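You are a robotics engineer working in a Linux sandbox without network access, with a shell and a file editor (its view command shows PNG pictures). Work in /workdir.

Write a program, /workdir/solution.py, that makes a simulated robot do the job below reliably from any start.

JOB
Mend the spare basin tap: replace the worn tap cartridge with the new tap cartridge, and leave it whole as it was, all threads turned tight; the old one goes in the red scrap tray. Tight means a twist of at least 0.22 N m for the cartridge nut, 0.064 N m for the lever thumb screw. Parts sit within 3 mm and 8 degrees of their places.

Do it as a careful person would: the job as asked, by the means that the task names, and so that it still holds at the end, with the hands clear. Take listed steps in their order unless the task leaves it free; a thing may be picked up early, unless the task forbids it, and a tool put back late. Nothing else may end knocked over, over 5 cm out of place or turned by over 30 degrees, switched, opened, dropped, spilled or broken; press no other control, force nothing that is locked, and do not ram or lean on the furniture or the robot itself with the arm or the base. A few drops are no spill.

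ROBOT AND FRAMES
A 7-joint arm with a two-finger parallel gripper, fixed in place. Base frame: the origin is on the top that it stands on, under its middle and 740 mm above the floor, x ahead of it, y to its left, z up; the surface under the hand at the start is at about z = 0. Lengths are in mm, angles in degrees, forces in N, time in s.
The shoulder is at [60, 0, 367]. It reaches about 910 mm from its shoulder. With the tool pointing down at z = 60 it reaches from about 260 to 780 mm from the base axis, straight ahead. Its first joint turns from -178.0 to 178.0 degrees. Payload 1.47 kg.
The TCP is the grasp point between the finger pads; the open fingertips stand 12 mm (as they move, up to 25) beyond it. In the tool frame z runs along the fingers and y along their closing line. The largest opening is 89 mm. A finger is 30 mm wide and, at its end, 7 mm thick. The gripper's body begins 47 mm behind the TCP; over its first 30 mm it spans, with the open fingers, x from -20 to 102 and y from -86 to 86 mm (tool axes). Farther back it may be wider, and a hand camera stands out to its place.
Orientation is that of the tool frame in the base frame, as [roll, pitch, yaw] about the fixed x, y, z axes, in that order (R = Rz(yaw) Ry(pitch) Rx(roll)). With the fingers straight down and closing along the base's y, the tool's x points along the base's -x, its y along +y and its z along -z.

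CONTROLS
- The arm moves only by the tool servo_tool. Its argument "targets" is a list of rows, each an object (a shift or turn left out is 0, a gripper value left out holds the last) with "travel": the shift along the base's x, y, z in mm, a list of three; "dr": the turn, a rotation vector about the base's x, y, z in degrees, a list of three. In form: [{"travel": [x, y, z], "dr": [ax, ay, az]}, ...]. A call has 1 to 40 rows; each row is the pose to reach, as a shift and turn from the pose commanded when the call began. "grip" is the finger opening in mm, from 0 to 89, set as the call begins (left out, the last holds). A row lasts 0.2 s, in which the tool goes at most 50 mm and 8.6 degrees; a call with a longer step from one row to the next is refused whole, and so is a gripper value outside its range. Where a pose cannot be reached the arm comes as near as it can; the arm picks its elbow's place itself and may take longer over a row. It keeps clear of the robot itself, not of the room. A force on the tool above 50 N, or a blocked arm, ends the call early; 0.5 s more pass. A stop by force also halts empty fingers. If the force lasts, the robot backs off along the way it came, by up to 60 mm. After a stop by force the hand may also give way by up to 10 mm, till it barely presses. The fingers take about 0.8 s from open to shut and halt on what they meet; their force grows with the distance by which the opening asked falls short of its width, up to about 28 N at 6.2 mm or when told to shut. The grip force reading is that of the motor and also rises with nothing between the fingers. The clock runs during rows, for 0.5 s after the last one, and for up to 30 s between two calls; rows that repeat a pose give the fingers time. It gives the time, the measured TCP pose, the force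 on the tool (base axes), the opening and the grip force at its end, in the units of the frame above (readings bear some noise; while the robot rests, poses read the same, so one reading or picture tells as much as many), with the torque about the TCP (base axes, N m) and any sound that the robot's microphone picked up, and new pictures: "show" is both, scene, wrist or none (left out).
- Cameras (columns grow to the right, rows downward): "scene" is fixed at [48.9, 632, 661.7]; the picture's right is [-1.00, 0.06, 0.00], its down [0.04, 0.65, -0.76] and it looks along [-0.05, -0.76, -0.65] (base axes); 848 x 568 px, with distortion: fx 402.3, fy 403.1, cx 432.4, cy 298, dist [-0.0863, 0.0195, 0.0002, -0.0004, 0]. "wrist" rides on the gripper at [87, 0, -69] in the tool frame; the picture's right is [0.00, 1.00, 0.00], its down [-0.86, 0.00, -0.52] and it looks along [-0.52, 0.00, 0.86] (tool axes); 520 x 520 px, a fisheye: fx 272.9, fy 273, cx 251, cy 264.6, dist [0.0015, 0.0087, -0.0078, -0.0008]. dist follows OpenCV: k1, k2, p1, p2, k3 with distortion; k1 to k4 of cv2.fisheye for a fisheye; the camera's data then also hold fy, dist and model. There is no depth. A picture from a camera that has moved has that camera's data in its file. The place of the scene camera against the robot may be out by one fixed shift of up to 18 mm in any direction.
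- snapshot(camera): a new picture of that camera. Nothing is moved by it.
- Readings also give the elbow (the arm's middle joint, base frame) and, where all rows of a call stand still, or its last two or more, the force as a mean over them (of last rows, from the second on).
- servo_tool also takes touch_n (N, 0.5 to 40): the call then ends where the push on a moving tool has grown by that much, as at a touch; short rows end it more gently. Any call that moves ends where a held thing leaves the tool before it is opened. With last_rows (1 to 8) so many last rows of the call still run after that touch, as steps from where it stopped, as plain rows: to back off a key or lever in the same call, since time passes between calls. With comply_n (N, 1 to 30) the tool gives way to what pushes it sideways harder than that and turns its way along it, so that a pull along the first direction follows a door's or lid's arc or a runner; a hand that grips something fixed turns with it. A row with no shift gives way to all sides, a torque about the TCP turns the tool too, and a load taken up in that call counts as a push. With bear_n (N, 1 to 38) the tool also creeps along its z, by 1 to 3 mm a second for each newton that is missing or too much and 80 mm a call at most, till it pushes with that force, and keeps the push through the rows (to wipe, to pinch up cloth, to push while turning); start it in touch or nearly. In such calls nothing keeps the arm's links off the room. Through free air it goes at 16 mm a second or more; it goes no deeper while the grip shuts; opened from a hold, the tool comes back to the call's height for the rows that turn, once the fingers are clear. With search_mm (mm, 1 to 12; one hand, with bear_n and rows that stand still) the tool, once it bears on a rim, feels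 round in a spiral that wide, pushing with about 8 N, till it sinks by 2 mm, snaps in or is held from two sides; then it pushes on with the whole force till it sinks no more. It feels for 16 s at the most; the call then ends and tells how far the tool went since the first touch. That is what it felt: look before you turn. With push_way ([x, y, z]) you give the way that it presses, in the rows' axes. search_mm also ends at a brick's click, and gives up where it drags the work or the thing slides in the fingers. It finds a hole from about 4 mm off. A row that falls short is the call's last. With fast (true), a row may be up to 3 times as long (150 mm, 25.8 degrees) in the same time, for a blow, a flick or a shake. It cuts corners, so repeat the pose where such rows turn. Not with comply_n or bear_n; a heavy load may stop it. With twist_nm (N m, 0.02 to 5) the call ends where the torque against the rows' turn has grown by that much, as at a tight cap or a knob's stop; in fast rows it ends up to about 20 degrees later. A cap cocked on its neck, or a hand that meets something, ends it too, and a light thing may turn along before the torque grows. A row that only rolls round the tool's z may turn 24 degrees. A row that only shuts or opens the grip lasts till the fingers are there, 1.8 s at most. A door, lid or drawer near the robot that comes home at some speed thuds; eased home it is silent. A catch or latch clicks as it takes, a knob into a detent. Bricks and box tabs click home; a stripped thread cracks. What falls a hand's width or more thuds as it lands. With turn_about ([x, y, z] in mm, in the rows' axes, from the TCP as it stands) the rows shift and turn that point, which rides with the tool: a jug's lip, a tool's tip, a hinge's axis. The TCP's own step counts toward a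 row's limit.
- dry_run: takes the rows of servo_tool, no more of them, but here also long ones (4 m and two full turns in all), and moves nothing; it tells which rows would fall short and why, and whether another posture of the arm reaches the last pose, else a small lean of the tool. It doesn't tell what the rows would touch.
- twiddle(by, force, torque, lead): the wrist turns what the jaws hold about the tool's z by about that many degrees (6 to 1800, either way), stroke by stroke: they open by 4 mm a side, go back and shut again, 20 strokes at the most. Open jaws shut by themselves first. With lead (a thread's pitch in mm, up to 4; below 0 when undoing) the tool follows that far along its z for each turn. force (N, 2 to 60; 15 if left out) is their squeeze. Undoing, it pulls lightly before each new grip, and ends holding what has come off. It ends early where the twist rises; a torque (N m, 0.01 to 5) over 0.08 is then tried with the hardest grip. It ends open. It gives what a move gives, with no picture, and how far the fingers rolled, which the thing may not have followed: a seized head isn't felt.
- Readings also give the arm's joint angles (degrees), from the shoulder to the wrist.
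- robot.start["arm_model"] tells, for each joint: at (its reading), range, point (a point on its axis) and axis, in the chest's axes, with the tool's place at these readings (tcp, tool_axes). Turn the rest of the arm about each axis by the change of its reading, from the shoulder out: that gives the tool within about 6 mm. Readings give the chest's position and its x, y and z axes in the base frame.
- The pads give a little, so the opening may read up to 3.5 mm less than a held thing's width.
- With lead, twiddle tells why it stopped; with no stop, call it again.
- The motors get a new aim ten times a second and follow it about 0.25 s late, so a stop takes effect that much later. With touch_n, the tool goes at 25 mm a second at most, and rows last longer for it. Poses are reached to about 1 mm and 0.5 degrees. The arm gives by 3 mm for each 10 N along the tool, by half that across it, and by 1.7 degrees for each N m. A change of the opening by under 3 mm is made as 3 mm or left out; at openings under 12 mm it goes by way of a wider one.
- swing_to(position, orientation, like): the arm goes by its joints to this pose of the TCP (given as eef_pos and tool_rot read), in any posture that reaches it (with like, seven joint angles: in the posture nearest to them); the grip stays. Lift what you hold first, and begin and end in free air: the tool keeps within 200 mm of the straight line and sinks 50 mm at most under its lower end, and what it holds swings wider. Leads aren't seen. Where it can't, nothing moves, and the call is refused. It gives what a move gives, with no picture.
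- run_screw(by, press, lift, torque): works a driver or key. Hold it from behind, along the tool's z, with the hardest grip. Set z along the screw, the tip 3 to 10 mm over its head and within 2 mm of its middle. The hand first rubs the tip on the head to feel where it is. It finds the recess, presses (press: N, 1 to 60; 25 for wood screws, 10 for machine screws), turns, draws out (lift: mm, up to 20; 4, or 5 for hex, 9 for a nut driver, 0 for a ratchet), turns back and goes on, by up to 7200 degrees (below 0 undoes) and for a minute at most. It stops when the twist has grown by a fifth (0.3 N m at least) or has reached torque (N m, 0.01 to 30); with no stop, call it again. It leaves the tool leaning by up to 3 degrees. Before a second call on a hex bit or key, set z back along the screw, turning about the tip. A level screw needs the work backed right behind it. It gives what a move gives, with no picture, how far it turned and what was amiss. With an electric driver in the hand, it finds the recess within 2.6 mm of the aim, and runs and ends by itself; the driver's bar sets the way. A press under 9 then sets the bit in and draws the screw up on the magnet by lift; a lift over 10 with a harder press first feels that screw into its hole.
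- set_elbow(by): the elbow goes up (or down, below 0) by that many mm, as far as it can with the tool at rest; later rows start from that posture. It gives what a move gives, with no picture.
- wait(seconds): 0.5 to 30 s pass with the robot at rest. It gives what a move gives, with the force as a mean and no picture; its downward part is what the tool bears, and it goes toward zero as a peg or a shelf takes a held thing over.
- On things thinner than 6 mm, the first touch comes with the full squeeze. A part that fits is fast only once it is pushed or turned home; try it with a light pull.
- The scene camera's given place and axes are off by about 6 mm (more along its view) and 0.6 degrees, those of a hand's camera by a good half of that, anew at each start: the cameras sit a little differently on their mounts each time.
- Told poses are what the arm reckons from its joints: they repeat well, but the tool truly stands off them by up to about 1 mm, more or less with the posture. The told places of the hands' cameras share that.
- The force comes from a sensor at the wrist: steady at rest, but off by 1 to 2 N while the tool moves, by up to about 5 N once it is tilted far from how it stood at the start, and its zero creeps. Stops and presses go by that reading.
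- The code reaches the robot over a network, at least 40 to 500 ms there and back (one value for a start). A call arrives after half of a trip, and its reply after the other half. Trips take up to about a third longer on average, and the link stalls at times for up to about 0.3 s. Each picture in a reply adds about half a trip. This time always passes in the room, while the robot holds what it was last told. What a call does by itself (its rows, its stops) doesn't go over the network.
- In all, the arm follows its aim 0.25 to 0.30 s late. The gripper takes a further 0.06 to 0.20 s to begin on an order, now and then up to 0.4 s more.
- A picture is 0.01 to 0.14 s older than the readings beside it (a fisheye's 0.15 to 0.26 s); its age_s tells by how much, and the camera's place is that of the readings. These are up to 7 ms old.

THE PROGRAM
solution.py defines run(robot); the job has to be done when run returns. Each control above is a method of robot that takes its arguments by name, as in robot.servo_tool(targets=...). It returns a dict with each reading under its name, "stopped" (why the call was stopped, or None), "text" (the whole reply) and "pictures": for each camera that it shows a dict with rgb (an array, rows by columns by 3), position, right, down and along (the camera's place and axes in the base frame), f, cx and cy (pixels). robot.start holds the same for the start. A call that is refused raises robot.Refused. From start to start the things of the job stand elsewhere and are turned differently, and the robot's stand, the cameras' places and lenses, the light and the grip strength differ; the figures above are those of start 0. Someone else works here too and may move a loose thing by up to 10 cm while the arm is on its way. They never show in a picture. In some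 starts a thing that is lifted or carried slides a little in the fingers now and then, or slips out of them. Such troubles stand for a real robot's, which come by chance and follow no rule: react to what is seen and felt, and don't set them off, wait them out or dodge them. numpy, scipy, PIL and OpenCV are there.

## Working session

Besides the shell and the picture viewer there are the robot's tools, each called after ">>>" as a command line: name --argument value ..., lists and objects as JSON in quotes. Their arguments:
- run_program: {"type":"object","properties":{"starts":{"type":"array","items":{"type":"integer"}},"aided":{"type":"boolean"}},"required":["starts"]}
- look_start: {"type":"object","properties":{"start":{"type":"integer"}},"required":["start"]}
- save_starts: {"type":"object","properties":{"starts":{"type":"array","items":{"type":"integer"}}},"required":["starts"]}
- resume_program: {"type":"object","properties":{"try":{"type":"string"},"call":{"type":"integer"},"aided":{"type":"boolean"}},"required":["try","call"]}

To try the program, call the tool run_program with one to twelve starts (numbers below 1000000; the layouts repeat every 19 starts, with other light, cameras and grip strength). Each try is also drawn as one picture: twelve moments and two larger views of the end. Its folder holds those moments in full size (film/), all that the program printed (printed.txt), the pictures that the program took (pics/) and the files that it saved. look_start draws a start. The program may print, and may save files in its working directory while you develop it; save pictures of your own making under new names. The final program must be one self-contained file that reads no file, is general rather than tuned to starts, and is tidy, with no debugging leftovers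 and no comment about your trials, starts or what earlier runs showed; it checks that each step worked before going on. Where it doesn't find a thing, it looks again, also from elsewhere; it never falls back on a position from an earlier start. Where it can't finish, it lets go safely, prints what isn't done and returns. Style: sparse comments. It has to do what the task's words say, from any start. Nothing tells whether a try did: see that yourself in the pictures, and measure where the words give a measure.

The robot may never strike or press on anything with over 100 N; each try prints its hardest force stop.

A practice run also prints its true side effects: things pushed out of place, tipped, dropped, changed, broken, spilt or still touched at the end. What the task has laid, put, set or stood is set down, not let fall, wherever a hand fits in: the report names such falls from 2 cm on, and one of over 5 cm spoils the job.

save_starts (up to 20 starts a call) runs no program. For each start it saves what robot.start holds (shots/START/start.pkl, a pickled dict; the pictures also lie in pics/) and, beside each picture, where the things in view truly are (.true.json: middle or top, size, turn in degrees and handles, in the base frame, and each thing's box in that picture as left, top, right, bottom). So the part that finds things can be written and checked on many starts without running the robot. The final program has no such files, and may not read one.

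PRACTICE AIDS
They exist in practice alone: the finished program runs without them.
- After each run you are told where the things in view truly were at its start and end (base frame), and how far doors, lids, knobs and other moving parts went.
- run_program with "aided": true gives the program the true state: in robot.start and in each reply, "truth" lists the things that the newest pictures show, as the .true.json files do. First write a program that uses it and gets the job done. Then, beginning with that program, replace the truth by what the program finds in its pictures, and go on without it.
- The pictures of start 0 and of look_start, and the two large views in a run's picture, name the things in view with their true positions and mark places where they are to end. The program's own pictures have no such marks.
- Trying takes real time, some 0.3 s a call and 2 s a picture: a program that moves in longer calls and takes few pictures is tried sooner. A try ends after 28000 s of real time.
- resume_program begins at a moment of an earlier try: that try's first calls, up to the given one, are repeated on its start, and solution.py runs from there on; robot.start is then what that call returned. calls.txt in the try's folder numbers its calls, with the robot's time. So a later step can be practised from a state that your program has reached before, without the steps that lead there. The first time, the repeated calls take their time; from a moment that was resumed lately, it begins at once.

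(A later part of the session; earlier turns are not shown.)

```bash
cd /workdir; cat dev/job.py
```

```text
Held = namedtuple('Held', 'part grip lean usual')  # grip: its pose in the tool's axes; lean: to set it down with
PECKS = [(0, 0), (1.5, 0), (-1.5, 0), (0.8, 1.4), (-0.8, -1.4), (0.8, -1.4), (-0.8, 1.4), (3, 0), (-3, 0),
         (2.3, 1.4), (-2.3, -1.4), (2.3, -1.4), (-2.3, 1.4), (4.5, 0), (-4.5, 0)]
WIGGLE = (1.5, 3, 1.5, 0, -1.5, -3, -1.5, 0, 2.5, 5, 2.5, 0, -2.5, -5, -2.5, 0, 0)


class Job:
    def __init__(self, robot):
        self.robot, self.hand, self.bench = robot, Hand(robot), Bench()
        self.mount, self.offset = np.zeros(6), np.zeros(3)
        self.overviews, self.errors = [], {}
        self.held = self.things_at_first = None

    # Looking

    def look(self):
        return View(self.robot.snapshot(camera='wrist')['pictures']['wrist'], self.mount)

    def travel(self, place, yaw=None, z=CARRY, lean=0., **args):
        hand = self.hand
        if hand.p[2] < z - 1:
            hand.move(at(hand.p, z), hold=0)
        yaw = heading(self.bench.facing if yaw is None else yaw, place)
        for _ in range(2):
            if not hand.move(at(place, z), yaw, lean, step=48, **args):
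                raise Trouble('the arm did not get there')
            if np.linalg.norm(hand.pos - hand.p) < 2:
                break
            hand.sync()
        hand.raise_elbow()

    def look_from(self, place, yaw, z=CARRY, **args):
        place = within_reach(place, z)
        if self.hand.p[2] < CARRY - 1:
            self.hand.move(at(self.hand.p, CARRY), hold=0)
        yaw = bearing(place) - 180 + np.clip(wrap(yaw + 180 - bearing(place)), -160, 160)
        self.hand.move(place, yaw, 0., step=48, **args)
        return self.look()

    def mat(self, view):
        _, log, ok = view.plan(self.bench.board.middle, self.bench.board.yaw, (400, 140), 8)
        return np.median(log[ok], 0)

    def locate_board(self):
        score, middle, yaw = max((find_board(View(p)) for p in self.robot.start['pictures'].values()), key=first)
        for sector in (0, 45, 90, 0, -45, -90):
            if score > 0.45:
                front = yaw + 90 if way(yaw + 90) @ middle > 0 else yaw - 90
                view = self.look_from(middle, front + 270, 380)
                score, middle, yaw = find_board(view)
                if score > 0.45:
                    self.bench.board = Slab(at(middle, BOARD_Z), front - 90 + wrap(yaw + 90 - front, 180), BOARD_HALF)
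                    return view
            score, middle, yaw = find_board(self.look_from(520 * way(sector), sector - 180, 420))
        raise Trouble('the board with the tap is not in sight')

    def locate_tap(self):
        """Looks at the tap from all sides, which also gives the camera's true mount."""
        bench = self.bench
        views, self.overviews = [self.locate_board()], []
        middle, front = find_plate(views[0], bench.board.middle, bench.board.yaw + 90)
        for side, z in ((0, 240), (270, 240), (180, 330), (90, 240), (180, CARRY)):
            station = middle - AXIS_BEHIND_MIDDLE * way(front), front + side, z
            views.append(self.look_from(*station, grip=89))
            self.overviews.append((station, views[-1]))
        middle, front, share, mount = fit_plate(views, middle, front)
        if share < 0.3:
            raise Trouble("the tap's plate is not clearly seen")

        def likeness(front):
            axis = middle - AXIS_BEHIND_MIDDLE * way(front)
            return sum(slide(views, part.shape, Pose(at(axis, part.seat), turn(front)), grid(4, 1), 1.5)[0]
                       for part in (SCREW, LEVER))

        self.mount, front = mount, max((front, front + 180), key=likeness)
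        bench.plate, bench.axis = Slab(middle, front - 90, PLATE_HALF), middle - AXIS_BEHIND_MIDDLE * way(front)
        for view in views:
            self.note_loose_things(view)
        self.things_at_first = bench.things()

    def note_loose_things(self, view):
        """Takes the places of the blue cartridge and the red tray from a picture; tells whether it shows the tray."""
        bench, mat = self.bench, self.mat(view)
        points, log, ok = view.plan(at(bench.board.middle, 30), bench.board.yaw, (470, 200), 2)
        tap = cover(view, drum(27, 20, 182) + bench.axis, view.project(points).reshape(-1, 2)).reshape(ok.shape)
        ok &= (apart(points, bench.axis) > 50) & (tap < 0.5)
        for patch, area in blobs((blueness(log, mat) > 0.5) & ok, points, 2)[:1]:
            if area > 250 and NEW in bench.loose and not (self.hand.load and self.held.part is NEW):
                bench.loose[NEW] = Pose(at(patch.mean(0), bench.floor(patch.mean(0))), turn(0))
        for patch, area in blobs((redness(log, mat) > 0.5) & ok, points, 2)[:1]:
            (x, y), size, angle = cv2.minAreaRect(patch[:, :2].astype(np.float32))
            if area > 6000 and min(size) > 80 and 100 < max(size) < 135:
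                bench.tray = Slab(np.array([x, y, 0.]), angle if size[0] > size[1] else angle + 90, TRAY_HALF)
                return True
        return False

    def over_tap(self, **args):
        """Goes over the tap and sees where it stands now."""
        bench = self.bench
        for side, up in ((0, 0), (0, 0), (30, 10), (-30, 20), (0, 40), (0, 40)):
            self.travel(bench.axis, bench.facing + side, CARRY + up, **args)
            view = self.look()
            middle, front, share, _ = fit_plate([view], bench.plate.middle, bench.front, self.mount)
            if share < 0.4:
                middle, front = find_plate(view, bench.board.middle, bench.front)
                middle, front, share, _ = fit_plate([view], middle, front, self.mount)
            if share >= 0.4:
                before, bench.plate = bench.axis, Slab(middle, front - 90, PLATE_HALF)
                bench.axis = middle - AXIS_BEHIND_MIDDLE * way(front) + self.offset
                if apart(bench.axis, before) < 4:
                    self.note_loose_things(view)
                    return view
        raise Trouble('the tap is not clearly seen')

    def over_tray(self):
        """Goes over the tray and waits till it is seen at rest."""
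        bench = self.bench
        for attempt in range(10):
            before = bench.tray
            view = before and self.look_from(before.middle, bench.facing + 90 * (attempt // 2), self.carry_height())
            if not (view and self.note_loose_things(view)):
                side = (1, -1, 0)[attempt % 3] * 200 * way(bench.board.yaw)
                self.note_loose_things(self.look_from(bench.board.middle + side, bench.facing, 340))
            elif apart(bench.tray.middle, before.middle) < 4:
                return
        raise Trouble('the red tray is not in sight')

    def sight(self, part, pose, slack):
        """The pose of a part seen standing near the given one, from where the hand is, or None."""
        views = [self.look()]
        seen = refine(views, part.shape, slide(views, part.shape, pose, grid(10, 1), 1.5)[1], free=False)[1]
        return seen if quality(views, part.shape, seen) > 0.08 and apart(seen.place, pose.place) < slack else None

    def mistaken(self, views, part, pose):
        """Tells whether the colour speaks against a part, or another one is seen to stand in that place."""
        inside = pose.place + pose.rot.apply(drum(8, 10, 20))
        blue = np.mean([blueness(view.sample(view.project(inside)), self.mat(view)) for view in views])
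        near = [(other.shape, where) for other, where in self.bench.loose.items()
                if where and other is not part and apart(other.shape.centre(where), part.shape.centre(pose)) < 15]
        return (blue > 0.4) != (part is NEW) or any(
            quality(views, shape, slide(views, shape, where, grid(4, 1), 1.5)[1]) > 0.15 for shape, where in near)

    def inspect(self, part, point, edge=np.min):
        """Looks from three sides at a part that lies about a point: how well it is seen, and its pose."""
        bench, shape, z = self.bench, part.shape, max(CARRY, point[2] + 70)
        views = [self.look_from(point, bearing(point) - 180 + side, z) for side in (-120, 0, 120)]
        score, pose = fit_pose(views, part, point, 26, edge)
        if quality(views, shape, pose) < 0.2:
            foot = at(point, bench.floor(point + grid(30, 30)).min()) if edge is np.min else point
            pose = max((score, pose), fit_pose(views, part, foot, 26, edge, leaning=True), key=first)[1]
        seen = 0. if self.mistaken(views, part, pose) else quality(views, shape, pose)
        points = shape.points(pose)
        floor = bench.floor(points)
        gap, slack = (points[:, 2] - floor).min(), 7 if np.ptp(floor) else 14
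        pose = Pose(pose.place - UP * gap * (gap < 6), pose.rot)
        for rest in (pitch for _, pitch in part.lies if part is not LEVER and abs(pitch - tilt(pose.rot)) < slack):
            rot = Rot.from_euler('yz', (rest, bearing(pose.rot.apply(UP))), degrees=True)
            pose = shape.resting(rot, at(shape.centre(pose), shape.points(pose)[:, 2].min()))
        return seen, pose

    def survey(self, part):
        """Looks over the board again: the pictures, points on it, and how much at each speaks for the part."""
        bench, views, signs = self.bench, [], 0.
        level = at(bench.board.middle, BOARD_Z) + part.shape.middle
        for station, before in self.overviews[:4]:
            view = self.look_from(*station, grip=89)
            self.note_loose_things(view)
            (points, new, ok), (_, old, _) = (v.plan(level, bench.board.yaw, (540, 280), 2) for v in (view, before))
            sign = difference(old, new) * np.where(hidden(view, points, self.things_at_first), 0.2, 1)
            sign = blueness(new, self.mat(view)) / 2 if part is NEW else sign
            signs = signs + cv2.GaussianBlur(sign * ok * ~hidden(view, points, bench.things(part)), (0, 0), 5)
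            views.append(view)
        return views, points, signs * np.where(bench.board.holds(points, -20), 1, 0.4) * (apart(points, 0 * UP) < 950)

    def search(self, part):
        bench, shape = self.bench, part.shape
        views, points, signs = self.survey(part)
        guesses, left = [], signs.copy()
        while len(guesses) < 8 and left.max() > max(0.03, 0.1 * signs.max()):
            spot = points.reshape(-1, 3)[left.argmax()]
            left[apart(points, spot) < 30] = 0
            guesses.append(fit_pose(views, part, at(spot, bench.floor(spot)), 20))
        best = (0.12, None)
        for point in (shape.centre(pose) for _, pose in sorted(guesses, key=first, reverse=True)[:4]):
            seen, pose = self.inspect(part, at(point, bench.floor(point)))
            if signs[apart(points, shape.centre(pose)) < 15].max(initial=0) > 0.03:
                best = max(best, (seen, pose), key=first)
            if best[0] > 0.2:
                break
        if best[0] < 0.2:
            spout = self.inspect(part, at(bench.axis + 55 * way(bench.front), SPOUT_Z))
            best = spout if spout[0] > 0.2 else best
        if not best[1]:
            bench.loose[part] = None
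            raise Trouble('it is not in sight')
        return best[1]

    # Feeling

    def feel_top(self, part, start=12.):
        """Lowers the fingertips onto a part on the tap and tells how far it lies over its seat."""
        hand, z = self.hand, part.seat + part.top + FINGERTIP
        hand.move(at(self.bench.axis, max(z + start, hand.p[2])), hold=0)
        hand.move(at(self.bench.axis, z + start), grip=15 if part.width < 30 else 20, hold=3)
        return hand.pos[2] - z if hand.touch(z - 3, 2.5, 2) else -np.inf

    def centre_on_tap(self):
        """Finds the tap's height and axis by feel, at the thumb screw."""
        hand, bench = self.hand, self.bench
        self.over_tap(grip=15)
        over = self.feel_top(SCREW)
        if abs(over) > 3:
            raise Trouble('the thumb screw is not where it was seen')
        hand.rise += over
        hand.sync()
        hand.move(hand.p + 10 * UP, grip=40, hold=3)
        axis = bench.axis.copy()
        for yaw in (bench.facing - 90, bench.facing):
            for _ in range(3):
                hand.move(at(axis, SCREW.seat + SCREW.hold), heading(yaw, axis), step=8, spin=20, fast=True)
                if not hand.clasp(SCREW.width):
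                    hand.release(SCREW.width)
                    raise Trouble('the thumb screw is not between the fingers')
                shift = (hand.pos - axis) @ way(yaw + 90)
                axis += shift * way(yaw + 90)
                hand.release(SCREW.width)
                if abs(shift) < 0.8:
                    break
        self.offset, bench.axis = self.offset + axis - bench.axis, axis

    # Taking and putting down

    def carry_height(self):
        return CARRY + 60 if self.hand.load and not self.held.usual else CARRY

    def take_up(self, part, pose=None, lean=None):
        """Notes that the fingers hold a part; a lean is given for a grip that is not the usual one."""
        hand = self.hand
        pose = pose or Pose(hand.p - part.hold * UP, turn(hand.yaw + 180))
        back = attitude(hand.yaw, hand.lean).inv()
        self.held = Held(part, Pose(back.apply(pose.place - hand.p), back * pose.rot), lean or 0., lean is None)
        self.bench.loose[part], hand.load = None, hand.opening

    def lower_and_clasp(self, z, width):
        hand = self.hand
        hand.move(at(hand.p, min(z + 45, hand.p[2])), hold=0)
        if hand.touch(z, 4, 5):
            hand.move(hand.p + UP)
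        if hand.p[2] > z + 5:
            self.bench.snags.append((hand.p, hand.yaw))
            raise Trouble('the fingers meet something')
        if not hand.clasp(width):
            hand.release(width)
            raise Trouble('it is not between the fingers')

    def lift(self):
        hand = self.hand
        if not hand.move(hand.p + 20 * UP, step=3, touch_n=14, hold=0):
            hand.release(hand.load)
            raise Trouble('it is stuck')
        hand.move(at(hand.p, max(hand.p[2], CARRY)), step=8 if hand.p[2] > 130 else 25, hold=0)

    def put_down(self, floor):
        """Lowers the held part till it touches, lets go and backs away from it."""
        hand, part, grip = self.hand, self.held.part, self.held.grip
        rot, width = attitude(hand.yaw, hand.lean), hand.load
        z = floor - rot.apply(np.vstack([part.shape.points(grip), corners(hand_boxes(width))]))[:, 2].min()
        met = not hand.move(at(hand.p, z + 60), hold=0) if self.held.usual else hand.grope(z + 60)
        if met or hand.touch(z + 16, 3, 5):
            self.bench.blocked.append((*at(hand.p, floor + 10), 35))
            raise Trouble('something is in the way')
        if not hand.touch(z - 10, 2, 2.5):
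            raise Trouble('there is nothing to set it on')
        pose = part.shape.resting(rot * grip.rot, at(hand.pos + rot.apply(part.shape.centre(grip)), floor))
        hand.release(width)
        self.bench.loose[part] = pose
        hand.move(hand.p + 55 * UP, step=20)
        return pose

    def park(self):
        hand, (part, grip, lean, usual), z = self.hand, self.held, self.carry_height()
        if hand.p[2] < z - 1:
            hand.move(at(hand.p, z), step=15, hold=0)
        options = self.bench.free_places(part, grip, lean, hand.load + SPARE)
        place, yaw = next((option for option in options if usual or hand.reaches(*option, lean)), (None, None))
        if place is None:
            raise Trouble('there is no free place for it on the board')
        self.travel(place, yaw, z, lean)
        pose = self.put_down(BOARD_Z)
        seen = usual and part.width > 10 and self.sight(part, pose, 4.5)
        if seen:
            self.bench.loose[part] = seen
            self.errors.setdefault(part, turn(-hand.yaw).apply(seen.place - pose.place))

    def true_place(self, seen, yaw):
        """Takes off the error that showed on parts that the hand had just put down."""
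        return seen - turn(yaw).apply(np.median(list(self.errors.values()) or [np.zeros(3)], 0))

    def take(self, part, slack):
        """Takes a standing part in the usual grip, if it is seen within `slack` of its last place."""
        hand, bench, pose = self.hand, self.bench, self.bench.loose[part]
        own = bearing(pose.rot.apply((-1, 0, 0)))
        yaw = max(own + np.arange(0, 1 if part is LEVER else 360, 15),
                  key=lambda yaw: bench.comfort(part, pose.place, yaw) - 0.03 * abs(wrap(yaw - own)))
        if bench.comfort(part, pose.place, yaw) < 0:
            return False
        self.travel(pose.place, yaw, grip=part.width + SPARE, hold=0)
        for _ in range(4):
            hand.move(pose.place + (part.hold + 55) * UP)
            before, pose = pose, self.sight(part, pose, slack)
            if not pose:
                return False
            if apart(pose.place, before.place) < 2:
                break
        bench.loose[part] = pose
        askew = wrap(bearing(pose.rot.apply((-1, 0, 0))) - own)
        hand.move(at(self.true_place(pose.place, yaw), hand.p[2]), hand.yaw + askew, hold=0)
        self.lower_and_clasp(pose.place[2] + part.hold, part.width)
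        self.take_up(part)
        self.lift()
        return True

    def take_cartridge(self):
        """Takes the new cartridge by the flats of its stem, centring it from two sides."""
        hand, bench = self.hand, self.bench

        def comfort(*yaws):
            return min(bench.comfort(NEW, place, yaw) for yaw in yaws) - 0.01 * abs(wrap(yaws[-1] - bench.facing))

        def view_from(yaw, z):
            hand.move(place + z * UP, heading(yaw, place))
            return self.look()

        self.note_loose_things(self.look_from(bench.loose[NEW].place, bench.facing))
        place = bench.loose[NEW].place
        yaw = max(range(0, 360, 15), key=lambda yaw: comfort(yaw - 60, yaw + 60, yaw))
        self.travel(place, yaw - 60, grip=NEW.width + SPARE, hold=0)
        views = [view_from(yaw + side, 128) for side in (-60, 0, 60)]
        place, rib, match = fit_cartridge(views, [self.mat(view) for view in views], place)
        yaw, last = max(((rib + a + b, rib + a) for a in (0, 90, 180, 270) for b in (90, -90)), key=lambda yaws:
                        comfort(*yaws) - 0.02 * abs(wrap(yaws[1] - rib - 180)))
        if match < 0.78 or comfort(yaw, last) < -2:
            return False
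        view = view_from(yaw, 118)
        before, place = place, fit_cartridge([view], [self.mat(view)], place)[0]
        if apart(place, before) > 4:
            return False
        hand.move(at(self.true_place(place, yaw), hand.p[2]), hold=0)
        self.lower_and_clasp(place[2] + NEW.hold, NEW.width)
        hand.release(NEW.width)
        hand.move(yaw=heading(last, place))
        self.lower_and_clasp(hand.p[2], NEW.width)
        self.take_up(NEW, Pose(hand.p - NEW.hold * UP, turn(rib)))
        self.lift()
        return True

    def pick(self, part, pose):
        """Takes a part as it lies, so that the hand can turn it toward upright."""
        hand, z = self.hand, CARRY + 40
        hand.move(at(hand.p, max(hand.p[2], z)), hold=0)
        grip = next((grip for grip in self.bench.grips(part, pose)[:40] if hand.reaches(*grip[:3])), None)
        if not grip:
            raise Trouble('the hand cannot get at it')
        if grip.lean == grip.lean_after:
            self.bench.cramped.append(grip.place)
        self.travel(grip.place, grip.yaw, z, grip.lean, grip=grip.width + grip.spare)
        if hand.grope(grip.place[2] + 45):
            self.bench.snags.append((hand.p, hand.yaw))
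            raise Trouble('the hand meets something')
        self.lower_and_clasp(grip.place[2], grip.width)
        self.take_up(part, pose, grip.lean_after)
        self.lift()

    def topple(self, pose):
        """Tips the lever, which lies on its side, over onto its foot."""
        hand, axis = self.hand, way(bearing(pose.rot.apply(UP)))
        start = LEVER.shape.centre(pose) + 36 * axis + (FINGERTIP + 11) * UP
        yaw = max(bearing(axis) + np.array([0, 180]), key=lambda yaw: self.bench.comfort(LEVER, start, yaw))
        self.travel(start, yaw, grip=15)
        if not hand.grope(start[2]):
            hand.move(start - 34 * axis, step=3, touch_n=6)

    def recover(self, part, relocate=False):
        """Finds a part that is astray; ends with it standing on the board, or in the hand if it is the worn one."""
        hand, bench = self.hand, self.bench
        for _ in range(6):
            pose = None
            hand.unfold()
            if not bench.loose[part]:
                self.over_tap()
                over = self.feel_top(part, 45)
                hand.move(hand.p + 10 * UP, hold=0)
                if over > -3:
                    seen, pose = self.inspect(part, at(bench.axis, part.seat + part.top + over), np.max)
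                    pose = pose if seen > (0.1 if over < part.rests + 1 else 0.05) else None
                if -3 < over < part.rests + 1 and (not pose or tilt(pose.rot) < 12 or part.width == 10):
                    self.take_off(part, over, bearing(pose.rot.apply((-1, 0, 0))) if pose and part is LEVER else None)
            if not hand.load:
                pose = pose or self.search(part)
                aloft = pose.place[2] > TRAY_RIM + 40
                bench.loose[part] = None if aloft else pose
                if (bench.in_tray(part, pose) if part is WORN else tilt(pose.rot) < 10) and not (aloft or relocate):
                    return
                if part is LEVER and abs(pose.rot.apply((0, 1, 0))[2]) > 0.8 and not aloft:
                    self.topple(pose)
                    continue
                self.pick(part, pose)
            if part is WORN and hand.load < 30:
                return
            usual, relocate = self.held.usual, False
            self.park()
            if usual:
                return
        raise Trouble('it could not be stood upright')

    # The tap

    def comes_away(self):
        """Pulls lightly on what the fingers hold; twice, as a strain that eases can end the first pull."""
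        hand, z = self.hand, self.hand.p[2] + 7
        return any(hand.move(at(hand.p, z), step=2, touch_n=force, hold=0) for force in (3, 5))

    def unscrew(self, part, z):
        hand, axis = self.hand, self.bench.axis
        middle, highest = bearing(axis) - 180, part.seat + part.hold + 4 * part.pitch
        for stroke in range(8):
            if self.comes_away() and abs(hand.opening - part.width) < 4:
                return
            hand.move(at(axis, z), grip=part.width + 14, hold=0)
            hand.move(at(axis, z), middle - 140, spin=24, fast=True, hold=0)
            if not hand.clasp(part.width):
                break
            z = min(z + part.pitch * 280 / 360, highest)
            hand.move(at(axis, z), middle + 140, spin=24, fast=True, hold=0, twist_nm=0.2 if stroke else 2)
        hand.release(part.width)
        raise Trouble('it does not come off its thread')

    def take_off(self, part, over=0., yaw=None):
        z = part.seat + part.hold + over
        self.over_tap(grip=part.width + SPARE)
        self.travel(self.bench.axis, yaw, hold=0)
        self.bench.loose[part] = None
        self.lower_and_clasp(z, part.width)
        if part.pitch:
            self.unscrew(part, z)
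        self.take_up(part)
        self.lift()

    def scrap(self):
        hand, bench, (part, grip, lean, _) = self.hand, self.bench, self.held
        self.over_tray()
        yaw, z = hand.yaw, self.carry_height()
        self.travel(bench.tray.middle - attitude(yaw, lean).apply(part.shape.centre(grip)), yaw, z, lean)
        pose = self.put_down(TRAY_Z)
        self.over_tray()
        if not bench.in_tray(part, pose):
            raise Trouble('it is not in the tray')

    def lower_on(self, part):
        """Lowers the held part over the tap, a little to the side each time, till it goes in."""
        hand, bench = self.hand, self.bench
        askew = bearing((DOWN * self.held.grip.rot).apply((1, 0, 0)))
        self.over_tap()
        yaw, z = heading(bench.front - askew, bench.axis), part.seat + part.hold
        clear = z + part.free + 10
        if part is SCREW:  # its hole is shallow, so the depth is taken against the lever's top beside it
            hand.move(at(bench.axis + 9 * way(yaw), clear), yaw)
            hand.touch(z, 3, 3)
            z = hand.pos[2] - (LEVER.seat + LEVER.top - SCREW.seat)
            hand.move(at(hand.p, clear), hold=0)
        for dx, dy in PECKS:
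            hand.move(at(bench.axis + dx * way(yaw) + dy * way(yaw + 90), clear), yaw)
            hand.touch(z - 4, 3, 3)
            if part.rests < hand.pos[2] - z < part.entered:
                hand.bear(5, WIGGLE)
            if hand.pos[2] - z < part.rests:
                return hand.release(part.width)
            clear = max(z + part.free, hand.pos[2] + 4)
            hand.move(at(hand.p, clear), step=8, hold=0)
        raise Trouble('it does not go on')

    def press_home(self, part):
        hand = self.hand
        over = self.feel_top(part)
        for _ in range(3):
            if not -2 < over < part.rests + 2:
                break
            hand.bear(26)
            over = self.feel_top(part, 6)
            if over < 0.6:
                break
        if abs(over) > 1:
            raise Trouble('it does not go home')

    def holds_twist(self, part):
        """Leans on a thread in small steps and tells whether it bears the twist."""
        hand = self.hand
        rest, firm = hand.twist, False
        if hand.clasp(part.width):
            for _ in range(10):
                hand.move(yaw=hand.yaw - 15 / part.width - 0.2)
                firm = hand.twist - rest >= part.tight
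                if firm:
                    break
        hand.release(part.width)
        return firm

    def screw_home(self, part):
        hand, axis, z = self.hand, self.bench.axis, part.seat + part.hold
        hand.move(at(axis, z + 2.5 * part.pitch))
        for _ in range(6):
            stopped = not hand.do('twiddle', by=720, force=20, lead=part.pitch, torque=1.1 * part.tight)
            if hand.opening < part.width / 2:
                raise Trouble('it is not between the fingers')
            hand.move(at(axis, max(hand.p[2], z)))
            if stopped and self.holds_twist(part):
                if abs(self.feel_top(part)) > 1.5:
                    raise Trouble('it went tight before it was home')
                return
        raise Trouble('it does not turn tight')

    # The steps

    def find_tap(self, again):
        self.locate_tap()
        self.centre_on_tap()

    def remove(self, part, again):
        if part in self.bench.loose:
            self.recover(part, part is WORN and again < 3)
        else:
            self.take_off(part)
        if self.hand.load:
            self.scrap() if part is WORN else self.park()

    def fit(self, part, again):
        bench = self.bench
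        for attempt in range(again, again + 5):
            if attempt or not bench.loose[part] or tilt(bench.loose[part].rot) > 10:
                self.recover(part, attempt % 3 == 2)
            if self.take_cartridge() if part is NEW else self.take(part, 10 if attempt else 3.5):
                break
        else:
            raise Trouble('it could not be picked up')
        self.lower_on(part)
        self.screw_home(part) if part.pitch else self.press_home(part)
        if part is LEVER:
            self.over_tap(grip=60)
            seen = self.sight(part, bench.seated(part), 5)
            if seen and abs(wrap(bearing(seen.rot.apply((1, 0, 0))) - bench.front)) > 7:
                raise Trouble('it does not point along the spout')
        del bench.loose[part]

    def withdraw(self):
        """Sets down whatever the hand holds and takes the hand clear."""
        hand = self.hand
        for attempt in range(6):
            try:
                if hand.load and attempt < 4:
                    self.park()
                elif hand.load:
                    self.put_down(self.bench.floor(hand.p))
                elif hand.opening > 3 and hand.last['grasp_force'] > 10:
                    hand.release(hand.opening)
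                if hand.move(at(hand.p, max(hand.p[2], CARRY + 30)), step=15):
                    return
            except (Trouble, self.robot.Refused):
                continue

    def attend(self, step, *args):
        """Tries a step till it works; gives None, or what went wrong last."""
        for again in range(6):
            try:
                self.hand.unfold()
                return step(*args, again)
            except (Trouble, self.robot.Refused) as trouble:
                reason = str(trouble)
                self.withdraw()
        return reason


def run(robot):
    job = Job(robot)
    steps = [('find the tap', job.find_tap)]
    steps += [('take off the ' + part.name, job.remove, part) for part in (SCREW, LEVER, DOME, NUT)]
    steps += [('put the worn cartridge in the tray', job.remove, WORN)]
    steps += [('fit the ' + part.name, job.fit, part) for part in (NEW, NUT, DOME, LEVER, SCREW)]
    for count, (task, *step) in enumerate(steps):
        reason = job.attend(*step)
        if reason:
            print('Not done: %s (%s)' % (task, reason), *(later[0] for later in steps[count + 1:]), sep='; ')
            return
    job.withdraw()
    print('The tap is mended.')
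```

```bash
cd /workdir; ls runs/027_start89; cat dev/dbg.py dev/inject.py; wc -l runs/027_start89/log.txt; head -c 6000 runs/027_start89/log.txt
```

```text
calls.txt
film
film.png
log.txt
pics
printed.txt
replies.pkl
solution.py
start.pkl
v005.pkl
v008.pkl
v011.pkl
v013.pkl
v015.pkl
v017.pkl
v019.pkl
v032.pkl
v078.pkl
v081.pkl
v094.pkl
v097.pkl
v110.pkl
v113.pkl
v159.pkl
v162.pkl
v170.pkl
v172.pkl
v177.pkl
v185.pkl
v188.pkl
v190.pkl
v192.pkl
v194.pkl
v196.pkl
v198.pkl
v201.pkl
v203.pkl
v205.pkl
v208.pkl
v210.pkl
v212.pkl
v215.pkl
v217.pkl
v219.pkl
v222.pkl
v224.pkl
v226.pkl
v239.pkl
v241.pkl
v252.pkl
v254.pkl
v257.pkl
v259.pkl
v261.pkl
v263.pkl
v276.pkl
v290.pkl
v298.pkl
v316.pkl
v324.pkl
v338.pkl
v346.pkl
v359.pkl
v360.pkl
v363.pkl
v371.pkl


import pickle, sys, traceback, builtins, time
np.set_printoptions(precision=2, suppress=True)
_n = [0]
def log(*a):
    with open('log.txt', 'a') as f: builtins.print(*a, file=f)
def print(*a, **k):
    log(*a); builtins.print(*a, **k)
def _short(r):
    return [l for l in r['text'].split('\n') if not l.startswith(('chest','elbow','joint','t:','eef','tool_rot','wrist_f','moment','opening','grasp_f','stopped','mean force','stops so far'))]
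def _who():
    f = sys._getframe(2); names = []
    while f and len(names) < 3:
        if f.f_code.co_name not in ('move', 'do', 'call', '_call', 'run', 'attend', '_run', 'wrapped', '<module>', '<genexpr>', '<listcomp>', 'send', '<lambda>') and f.f_code.co_filename == _who.__code__.co_filename: names.append(f.f_code.co_name)
        f = f.f_back
    return '<'.join(names)
def _truth(r):
    T = {t['name']: t for t in r.get('truth', [])}
    return T, '; '.join(f"{k.replace('tap ','').replace('cartridge','c').replace('lever thumb ','')} {[round(c,1) for c in t['centre']]} y{t['yaw']:.0f} t{t['tilt']}".replace('.0','').replace(', ',',') for k, t in T.items() if 'centre' in t and not any(w in k for w in ('board', 'leaflet', 'shirt')))
class Proxy:
    job = None
    def __init__(self, robot):
        self.robot, self.start, self.Refused = robot, robot.start, robot.Refused
        pickle.dump(dict(robot.start), open('start.pkl', 'wb'))
    def send(self, name, **args):
        extra = {k: v for k, v in args.items() if k != 'targets'}
        try:
            r = getattr(self.robot, name)(**args)
        except self.Refused as e:
            log('REFUSED', _who(), name, extra, str(e)[:300]); raise
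        _n[0] += 1
        with open('replies.pkl', 'ab') as f: pickle.dump((name, args, {k: v for k, v in r.items() if k != 'pictures'}), f)
        if name == 'snapshot':
            T, text = _truth(r); log(f'#{_n[0]} look {_who()}', text); j = Proxy.job
            pickle.dump(dict(pic=r['pictures']['wrist'], p=j.hand.pos, rot=j.hand.last['tool_rot'], truth=T, opening=j.hand.opening, mount=j.mount, who=_who()), open(f'v{_n[0]:03d}.pkl', 'wb'))
        elif name == 'dry_run':
            log(f'#{_n[0]} dry_run {_who()}', r['text'][:400].replace('\n', ' | '))
        else:
            log(f"#{_n[0]} {_who()} {name if name != 'servo_tool' else ''}{extra or ''} t{r['t']} p{r['eef_pos']} r{r['tool_rot']} F{r['wrist_force']} M{r['moment']} op{r['opening']}/{r['grasp_force']} j7 {r['joint angles'][6]} {(r['stopped'] or '').replace('the force on the tool changed by as much as was asked','touch').split('; the commanded')[0][:130]} {_short(r) or ''}")
        return r
    def call(self, name, **args):
        return self.send(name, **args)
    def __getattr__(self, name):
        return lambda **args: self.call(name, **args)
def _pose(p):
    return p and f'{p.place} tilt {tilt(p.rot):.0f} axis {bearing(p.rot.apply(UP)):.0f} x {bearing(p.rot.apply((1,0,0))):.1f}'
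def _trace(name, show=lambda r: r):
    fn = globals()[name]
    def wrapped(*a, **k):
        r = fn(*a, **k); log('   =', name, show(r)); return r
    globals()[name] = wrapped
def _trace_m(name, show, cls=None):
    cls = cls or Job
    fn = getattr(cls, name)
    def wrapped(self, *a, **k):
        t = time.process_time()
        try:
            r = fn(self, *a, **k)
        except Trouble as e:
            if name in ('fit', 'remove', 'find_tap'): print('TROUBLE', name, [getattr(x, 'name', x) for x in a], e, 'call', _n[0])
            raise
        log('   ==', name, [x.name for x in a if isinstance(x, Part)], show(self, r), 'cpu %.1f' % (time.process_time() - t)); return r
    setattr(cls, name, wrapped)
_trace('find_board'); _trace('find_plate'); _trace('fit_plate', lambda r: r[:3]); _trace('fit_cartridge'); _trace('quality')
_trace_m('locate_tap', lambda s, r: (s.bench.axis, s.bench.front, s.mount[:3], np.degrees(s.mount[3:]), s.bench.tray, _pose(s.bench.loose[NEW])))
_trace_m('centre_on_tap', lambda s, r: (s.bench.axis, s.offset, s.hand.rise))
_trace_m('sight', lambda s, r: (_pose(r), list(s.errors.values())))
_trace_m('search', lambda s, r: _pose(r))
_trace('fit_pose', lambda r: (round(r[0], 1), _pose(r[1])))
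_trace_m('inspect', lambda s, r: (r[0], _pose(r[1])))
_trace_m('put_down', lambda s, r: _pose(r))
_trace_m('over_tap', lambda s, r: (s.bench.axis, s.bench.front))
_trace_m('over_tray', lambda s, r: s.bench.tray)
_trace_m('grips', lambda s, r: r[:3], Bench)
_trace_m('free_places', lambda s, r: r[:2], Bench)
for _name in ('feel_top', 'holds_twist', 'fit', 'remove', 'find_tap', 'take', 'take_cartridge', 'recover', 'lower_on', 'topple'): _trace_m(_name, lambda s, r: r)
_init = Job.__init__
def _new_init(self, robot):
    _init(self, robot); Proxy.job = self
Job.__init__ = _new_init
_run = run
def run(robot):
    try:
        _run(Proxy(robot))
    except Exception:
        print(traceback.format_exc())


class _Inject:
    chance, most = 0.35, 4
    count, rng, wait = 0, None, None
_take_up = Job.take_up
def _new_take_up(self, part, *a, **k):
    _take_up(self, part, *a, **k)
    I = _Inject
    I.rng = I.rng or np.random.default_rng(int(abs(sum(self.robot.start['pictures']['scene']['position'])) * 10))
    I.wait = I.rng.uniform(1.6, 7.5) if self.held.usual and I.count < I.most and I.rng.random() < I.chance else None
Job.take_up = _new_take_up
def _call(self, name, **args):
    I, hand = _Inject, Proxy.job.hand
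    if name != 'servo_tool' or not hand.load or I.wait is None:
        return self.send(name, **args)
    rows = args['targets']
    k = max(int(I.wait / 0.2), 0)
    if k >= len(rows):
        I.wait -= 0.2 * len(rows) + 0.7
        return self.send(name, **args)
    I.wait = None; I.count += 1
    rest = rows[k:k + 4]
    if k:
        r = self.send(name, **{**args, 'targets': rows[:k]})
        if r['stopped']: return r
        t0, r0 = np.array(rows[k - 1].get('travel', [0, 0, 0])), Rot.from_rotvec(rows[k - 1]['dr'], degrees=True)
        rest = [{'travel': (np.array(w.get('travel', [0, 0, 0])) - t0).tolist(), 'dr': (Rot.from_rotvec(w['dr'], degrees=True) * r0.inv()).as_rotvec(degrees=True).tolist()} for w in rest]
    print('DROP', Proxy.job.held.part.name, 'call', _n[0])
    self.send(name, **{**args, 'targets': rest + rest[-1:] * 3, 'grip': hand.load + 7})
    return self.send(name, targets=[{}], grip=0)
Proxy.call = _call
526 runs/027_start89/log.txt
#1 unfold  t0.9 p[441.3, -140.1, 363.6] r[-179.9, 0.0, 180.0] F[0.0, 0.0, -0.1] M[0.0, 0.0, 0.0] op88.9/0.1 j7 124.5  
#2 unfold  t2.0 p[428.3, -136.1, 430.1] r[-179.9, 0.2, 180.0] F[0.2, 0.1, 0.3] M[-0.01, 0.02, 0.0] op88.9/0.1 j7 125.9  
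#3 unfold swing_to{'position': [543.3613554121888, -172.21625197590672, 430.0], 'orientation': [180, 0, 72.41419220979154], 'like': [-17.58580779020846, 10, 0, 95, 0, 85, -90]} t7.2 p[543.8, -171.7, 429.7] r[180.0, 0.1, 72.3] F[-0.2, 0.1, 0.0] M[-0.02, -0.02, 0.0] op88.9/0.1 j7 -91.5  
   = find_board (np.float32(0.6091275), array([651.88,  70.66,  16.  ]), np.float64(136.0))
   = find_board (np.float32(0.648574), array([631.04,  49.08,  16.  ]), np.float64(136.0))
#4 look_from<locate_board<locate_tap  t11.7 p[630.7, 49.0, 380.0] r[-179.9, -0.1, 136.1] F[-0.1, 0.1, 0.0] M[-0.01, -0.03, 0.0] op88.9/0.1 j7 -127.2  
#5 look look<look_from<locate_board new c [537,181,45] y180 t0; dome [640,46,127] y135 t0; lever [663,69,162] y135 t0; screw [640,46,172] y135 t0; spare basin tap [667,73,66] y135 t0
   = find_board (np.float32(0.6722933), array([635.06,  61.88,  16.  ]), np.float64(136.0))
   = find_plate (array([652.1 ,  57.94,   0.  ]), np.float64(46.0))
#6 look_from<locate_tap<find_tap {'grip': 89} t18.1 p[632.9, 42.9, 297.2] r[180.0, -0.1, -22.6] F[-0.2, 0.3, -0.1] M[-0.04, -0.02, 0.01] op88.9/0.1 j7 26.3  
#7 look_from<locate_tap<find_tap {'grip': 89} t21.8 p[633.9, 38.9, 239.9] r[179.9, -0.1, -133.9] F[0.0, 0.2, 0.0] M[-0.03, -0.01, 0.0] op88.9/0.0 j7 131.6  
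#8 look look<look_from<locate_tap new c [537,181,45] y180 t0; dome [640,46,127] y135 t0; lever [663,69,162] y135 t0; screw [640,46,172] y135 t0; spare basin tap [667,73,66] y135 t0; red scrap tray [389,248,23] y135 t0
#9 look_from<locate_tap<find_tap {'grip': 89} t26.9 p[634.2, 39.0, 240.3] r[179.9, 0.0, 25.2] F[0.1, 0.1, -0.1] M[-0.02, 0.0, 0.01] op88.9/0.1 j7 -19.1  
#10 look_from<locate_tap<find_tap {'grip': 89} t30.7 p[633.9, 39.8, 240.5] r[-179.9, 0.0, 136.1] F[0.0, 0.1, -0.1] M[-0.01, 0.0, 0.0] op88.9/0.1 j7 -123.9  
#11 look look<look_from<locate_tap new c [537,181,45] y180 t0; dome [640,46,127] y135 t0; lever [663,69,162] y135 t0; screw [640,46,172] y135 t0; spare basin tap [667,73,66] y135 t0; red scrap tray [389,248,23] y135 t0
#12 look_from<locate_tap<find_tap {'grip': 89} t34.4 p[634.2, 39.5, 330.6] r[179.8, -0.3, 46.1] F[-0.1, 0.1, -0.4] M[-0.02, -0.02, 0.0] op88.9/0.1 j7 -39.5  
#13 look look<look_from<locate_tap new c [537,181,45] y180 t0; dome [640,46,127] y135 t0; lever [663,69,162] y135 t0; screw [640,46,172] y135 t0; spare basin tap [667,73,66] y135 t0; red scrap tray [389,248,23] y135 t0
#14 look_from<locate_tap<find_tap {'grip': 89} t38.0 p[634.4, 38.9, 240.1] r[-179.9, 0.1, -43.8] F[0.1, 0.1, -0.1] M[-0.02, 0.01, 0.0] op88.9/0.0 j7 47.0  
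#15 look look<look_from<locate_tap new c [537,181,45] y180 t0; dome [640,46,127] y135 t0; lever [663,69,162] y135 t0; screw [640,46,172] y135 t0; spare basin tap [667,73,66] y135 t0; red scrap tray [389,248,23] y135 t0
#16 look_from<locate_tap<find_tap {'grip': 89} t41.7 p[634.3, 39.3, 219.9] r[179.9, 0.1, 46.2] F[0.1, 0.2, -0.2] M[-0.03, 0.02, 0.01] op88.9/0.2 j7 -37.6  
#17 look look<look_from<locate_tap new c [537,181,45] y180 t0; dome [640,46,127] y135 t0; lever [663,69,162] y135 t0; screw [640,46,172] y135 t0; spare basin tap [667,73,66] y135 t0; red scrap tray [389,248,23] y135 t0
   = fit_plate (array([656.64,  62.94,   0.  ]), np.float64(45.14715187059182), np.float64(0.6597222222222222))
   == locate_tap [] (array([639.01,  45.22,   0.  ]), np.float64(45.14715187059182), array([ 3.78,  2.26, -3.72]), array([-0.07,  0.47,  0.02]), Slab(middle=array([395.69, 243.  ,   0.  ]), yaw=136.00000381469727, half=(55.0, 45.0)), '[538.51 179.05  12.  ] tilt 0 axis 0 x 0.0') cpu 3.5
#18 _old_travel<over_tap<centre_on_tap {'grip': 15} t44.2 p[638.5, 44.4, 220.2] r[179.9, 0.1, 45.3] F[0.0, -0.1, -0.2] M[0.01, 0.0, 0.01] op14.8/0.0 j7 -36.3  
#19 look look<over_tap<centre_on_tap new c [537,181,45] y180 t0; dome [640,46,127] y135 t0; lever [663,69,162] y135 t0; screw [640,46,172] y135 t0; spare basin tap [667,73,66] y135 t0; red scrap tray [389,248,23] y135 t0
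   = fit_plate (array([656.46,  62.78,   0.  ]), np.float64(45.213228385677745), np.float64(0.78125))
   == over_tap [] (array([638.85,  45.04,   0.  ]), np.float64(45.213228385677745)) cpu 0.1
#20 feel_top<centre_on_tap<find_tap  t45.6 p[638.5, 44.4, 220.1] r[179.9, 0.1, 45.3] F[0.0, -0.1, -0.2] M[0.01, -0.01, 0.01] op14.8/0.1 j7 -36.2  
#21 feel_top<centre_on_tap<find_tap {'grip': 15} t47.1 p[638.4, 44.4, 219.1] r[179.9, 0.1, 45.3] F[0.1, 0.1, -0.3] M[-0.02, 0.0, 0.0] op14.8/0.0 j7 -36.2  
#22 touch<feel_top<centre_on_tap {'touch_n': 2.5} t49.6 p[638.6, 44.6, 207.1] r[179.9, 0.1, 45.3] F[-0.4, 0.0, 0.4] M[-0.02, 0.01, 0.0] op14.8/0.1 j7 -36.0 stopped in row 8: touch 
   == feel_top ['thumb screw'] -0.09999999999999432 cpu 0.0
#23 centre_on_tap<find_tap {'grip': 40} t51.1 p[638.1, 44.9, 217.1] r[-179.8, -0.3, 45.3] F[0.1, 0.0, -0.2] M[0.0, 0.0, 0.0] op40.2/0.2 j7 -36.6  
#24 centre_on_tap<find_tap {'fast': True} t53.1 p[638.8, 45.2, 194.6] r[-179.8, -0.2, -44.9] F[-0.1, 0.0, -0.4] M[0.01, -0.01, 0.01] op40.2/0.0 j7 47.9  
#25 clasp<centre_on_tap<find_tap {'grip': 0} t54.5 p[639.5, 45.4, 194.9] r[-179.6, -0.3, -44.8] F[3.4, 0.9, -0.3] M[0.02, -0.02, -0.01] op21.8/27.5 j7 47.8  
#26 release<centre_on_tap<find_tap {'grip': 40.0} t55.8 p[638.5, 44.7, 195.1] r[-179.6, -0.3, -44.8] F[0.0, -0.1, -0.3] M[0.01, 0.0, -0.01] op39.8/0.0 j7 47.7  
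#27 centre_on_tap<find_tap {'fast': True} t57.7 p[638.8, 46.0, 195.1] r[180.0, -0.2, 45.4] F[-0.1, 0.0, -0.4] M[0.0, -0.03, 0.0] op39.8/0.0 j7 -36.0  
#28 clasp<centre_on_tap<find_tap {'grip': 0} t59.3 p[639.7, 44.8, 195.2] r[179.9, -0.3, 45.3] F[2.3, -1.3, -0.3] M[-0.01, -0.04, 0.03] op21.8/27.9 j7 -36.0  
#29 release<centre_on_tap<find_tap {'grip': 40.0} t60.6 p[638.8, 45.4, 194.5] r[179.9, -0.3, 45.3] F[0.0, -0.2, -0.3] M[0.02, 0.0, 0.0] op39.8/0.1 j7 -35.9  
```

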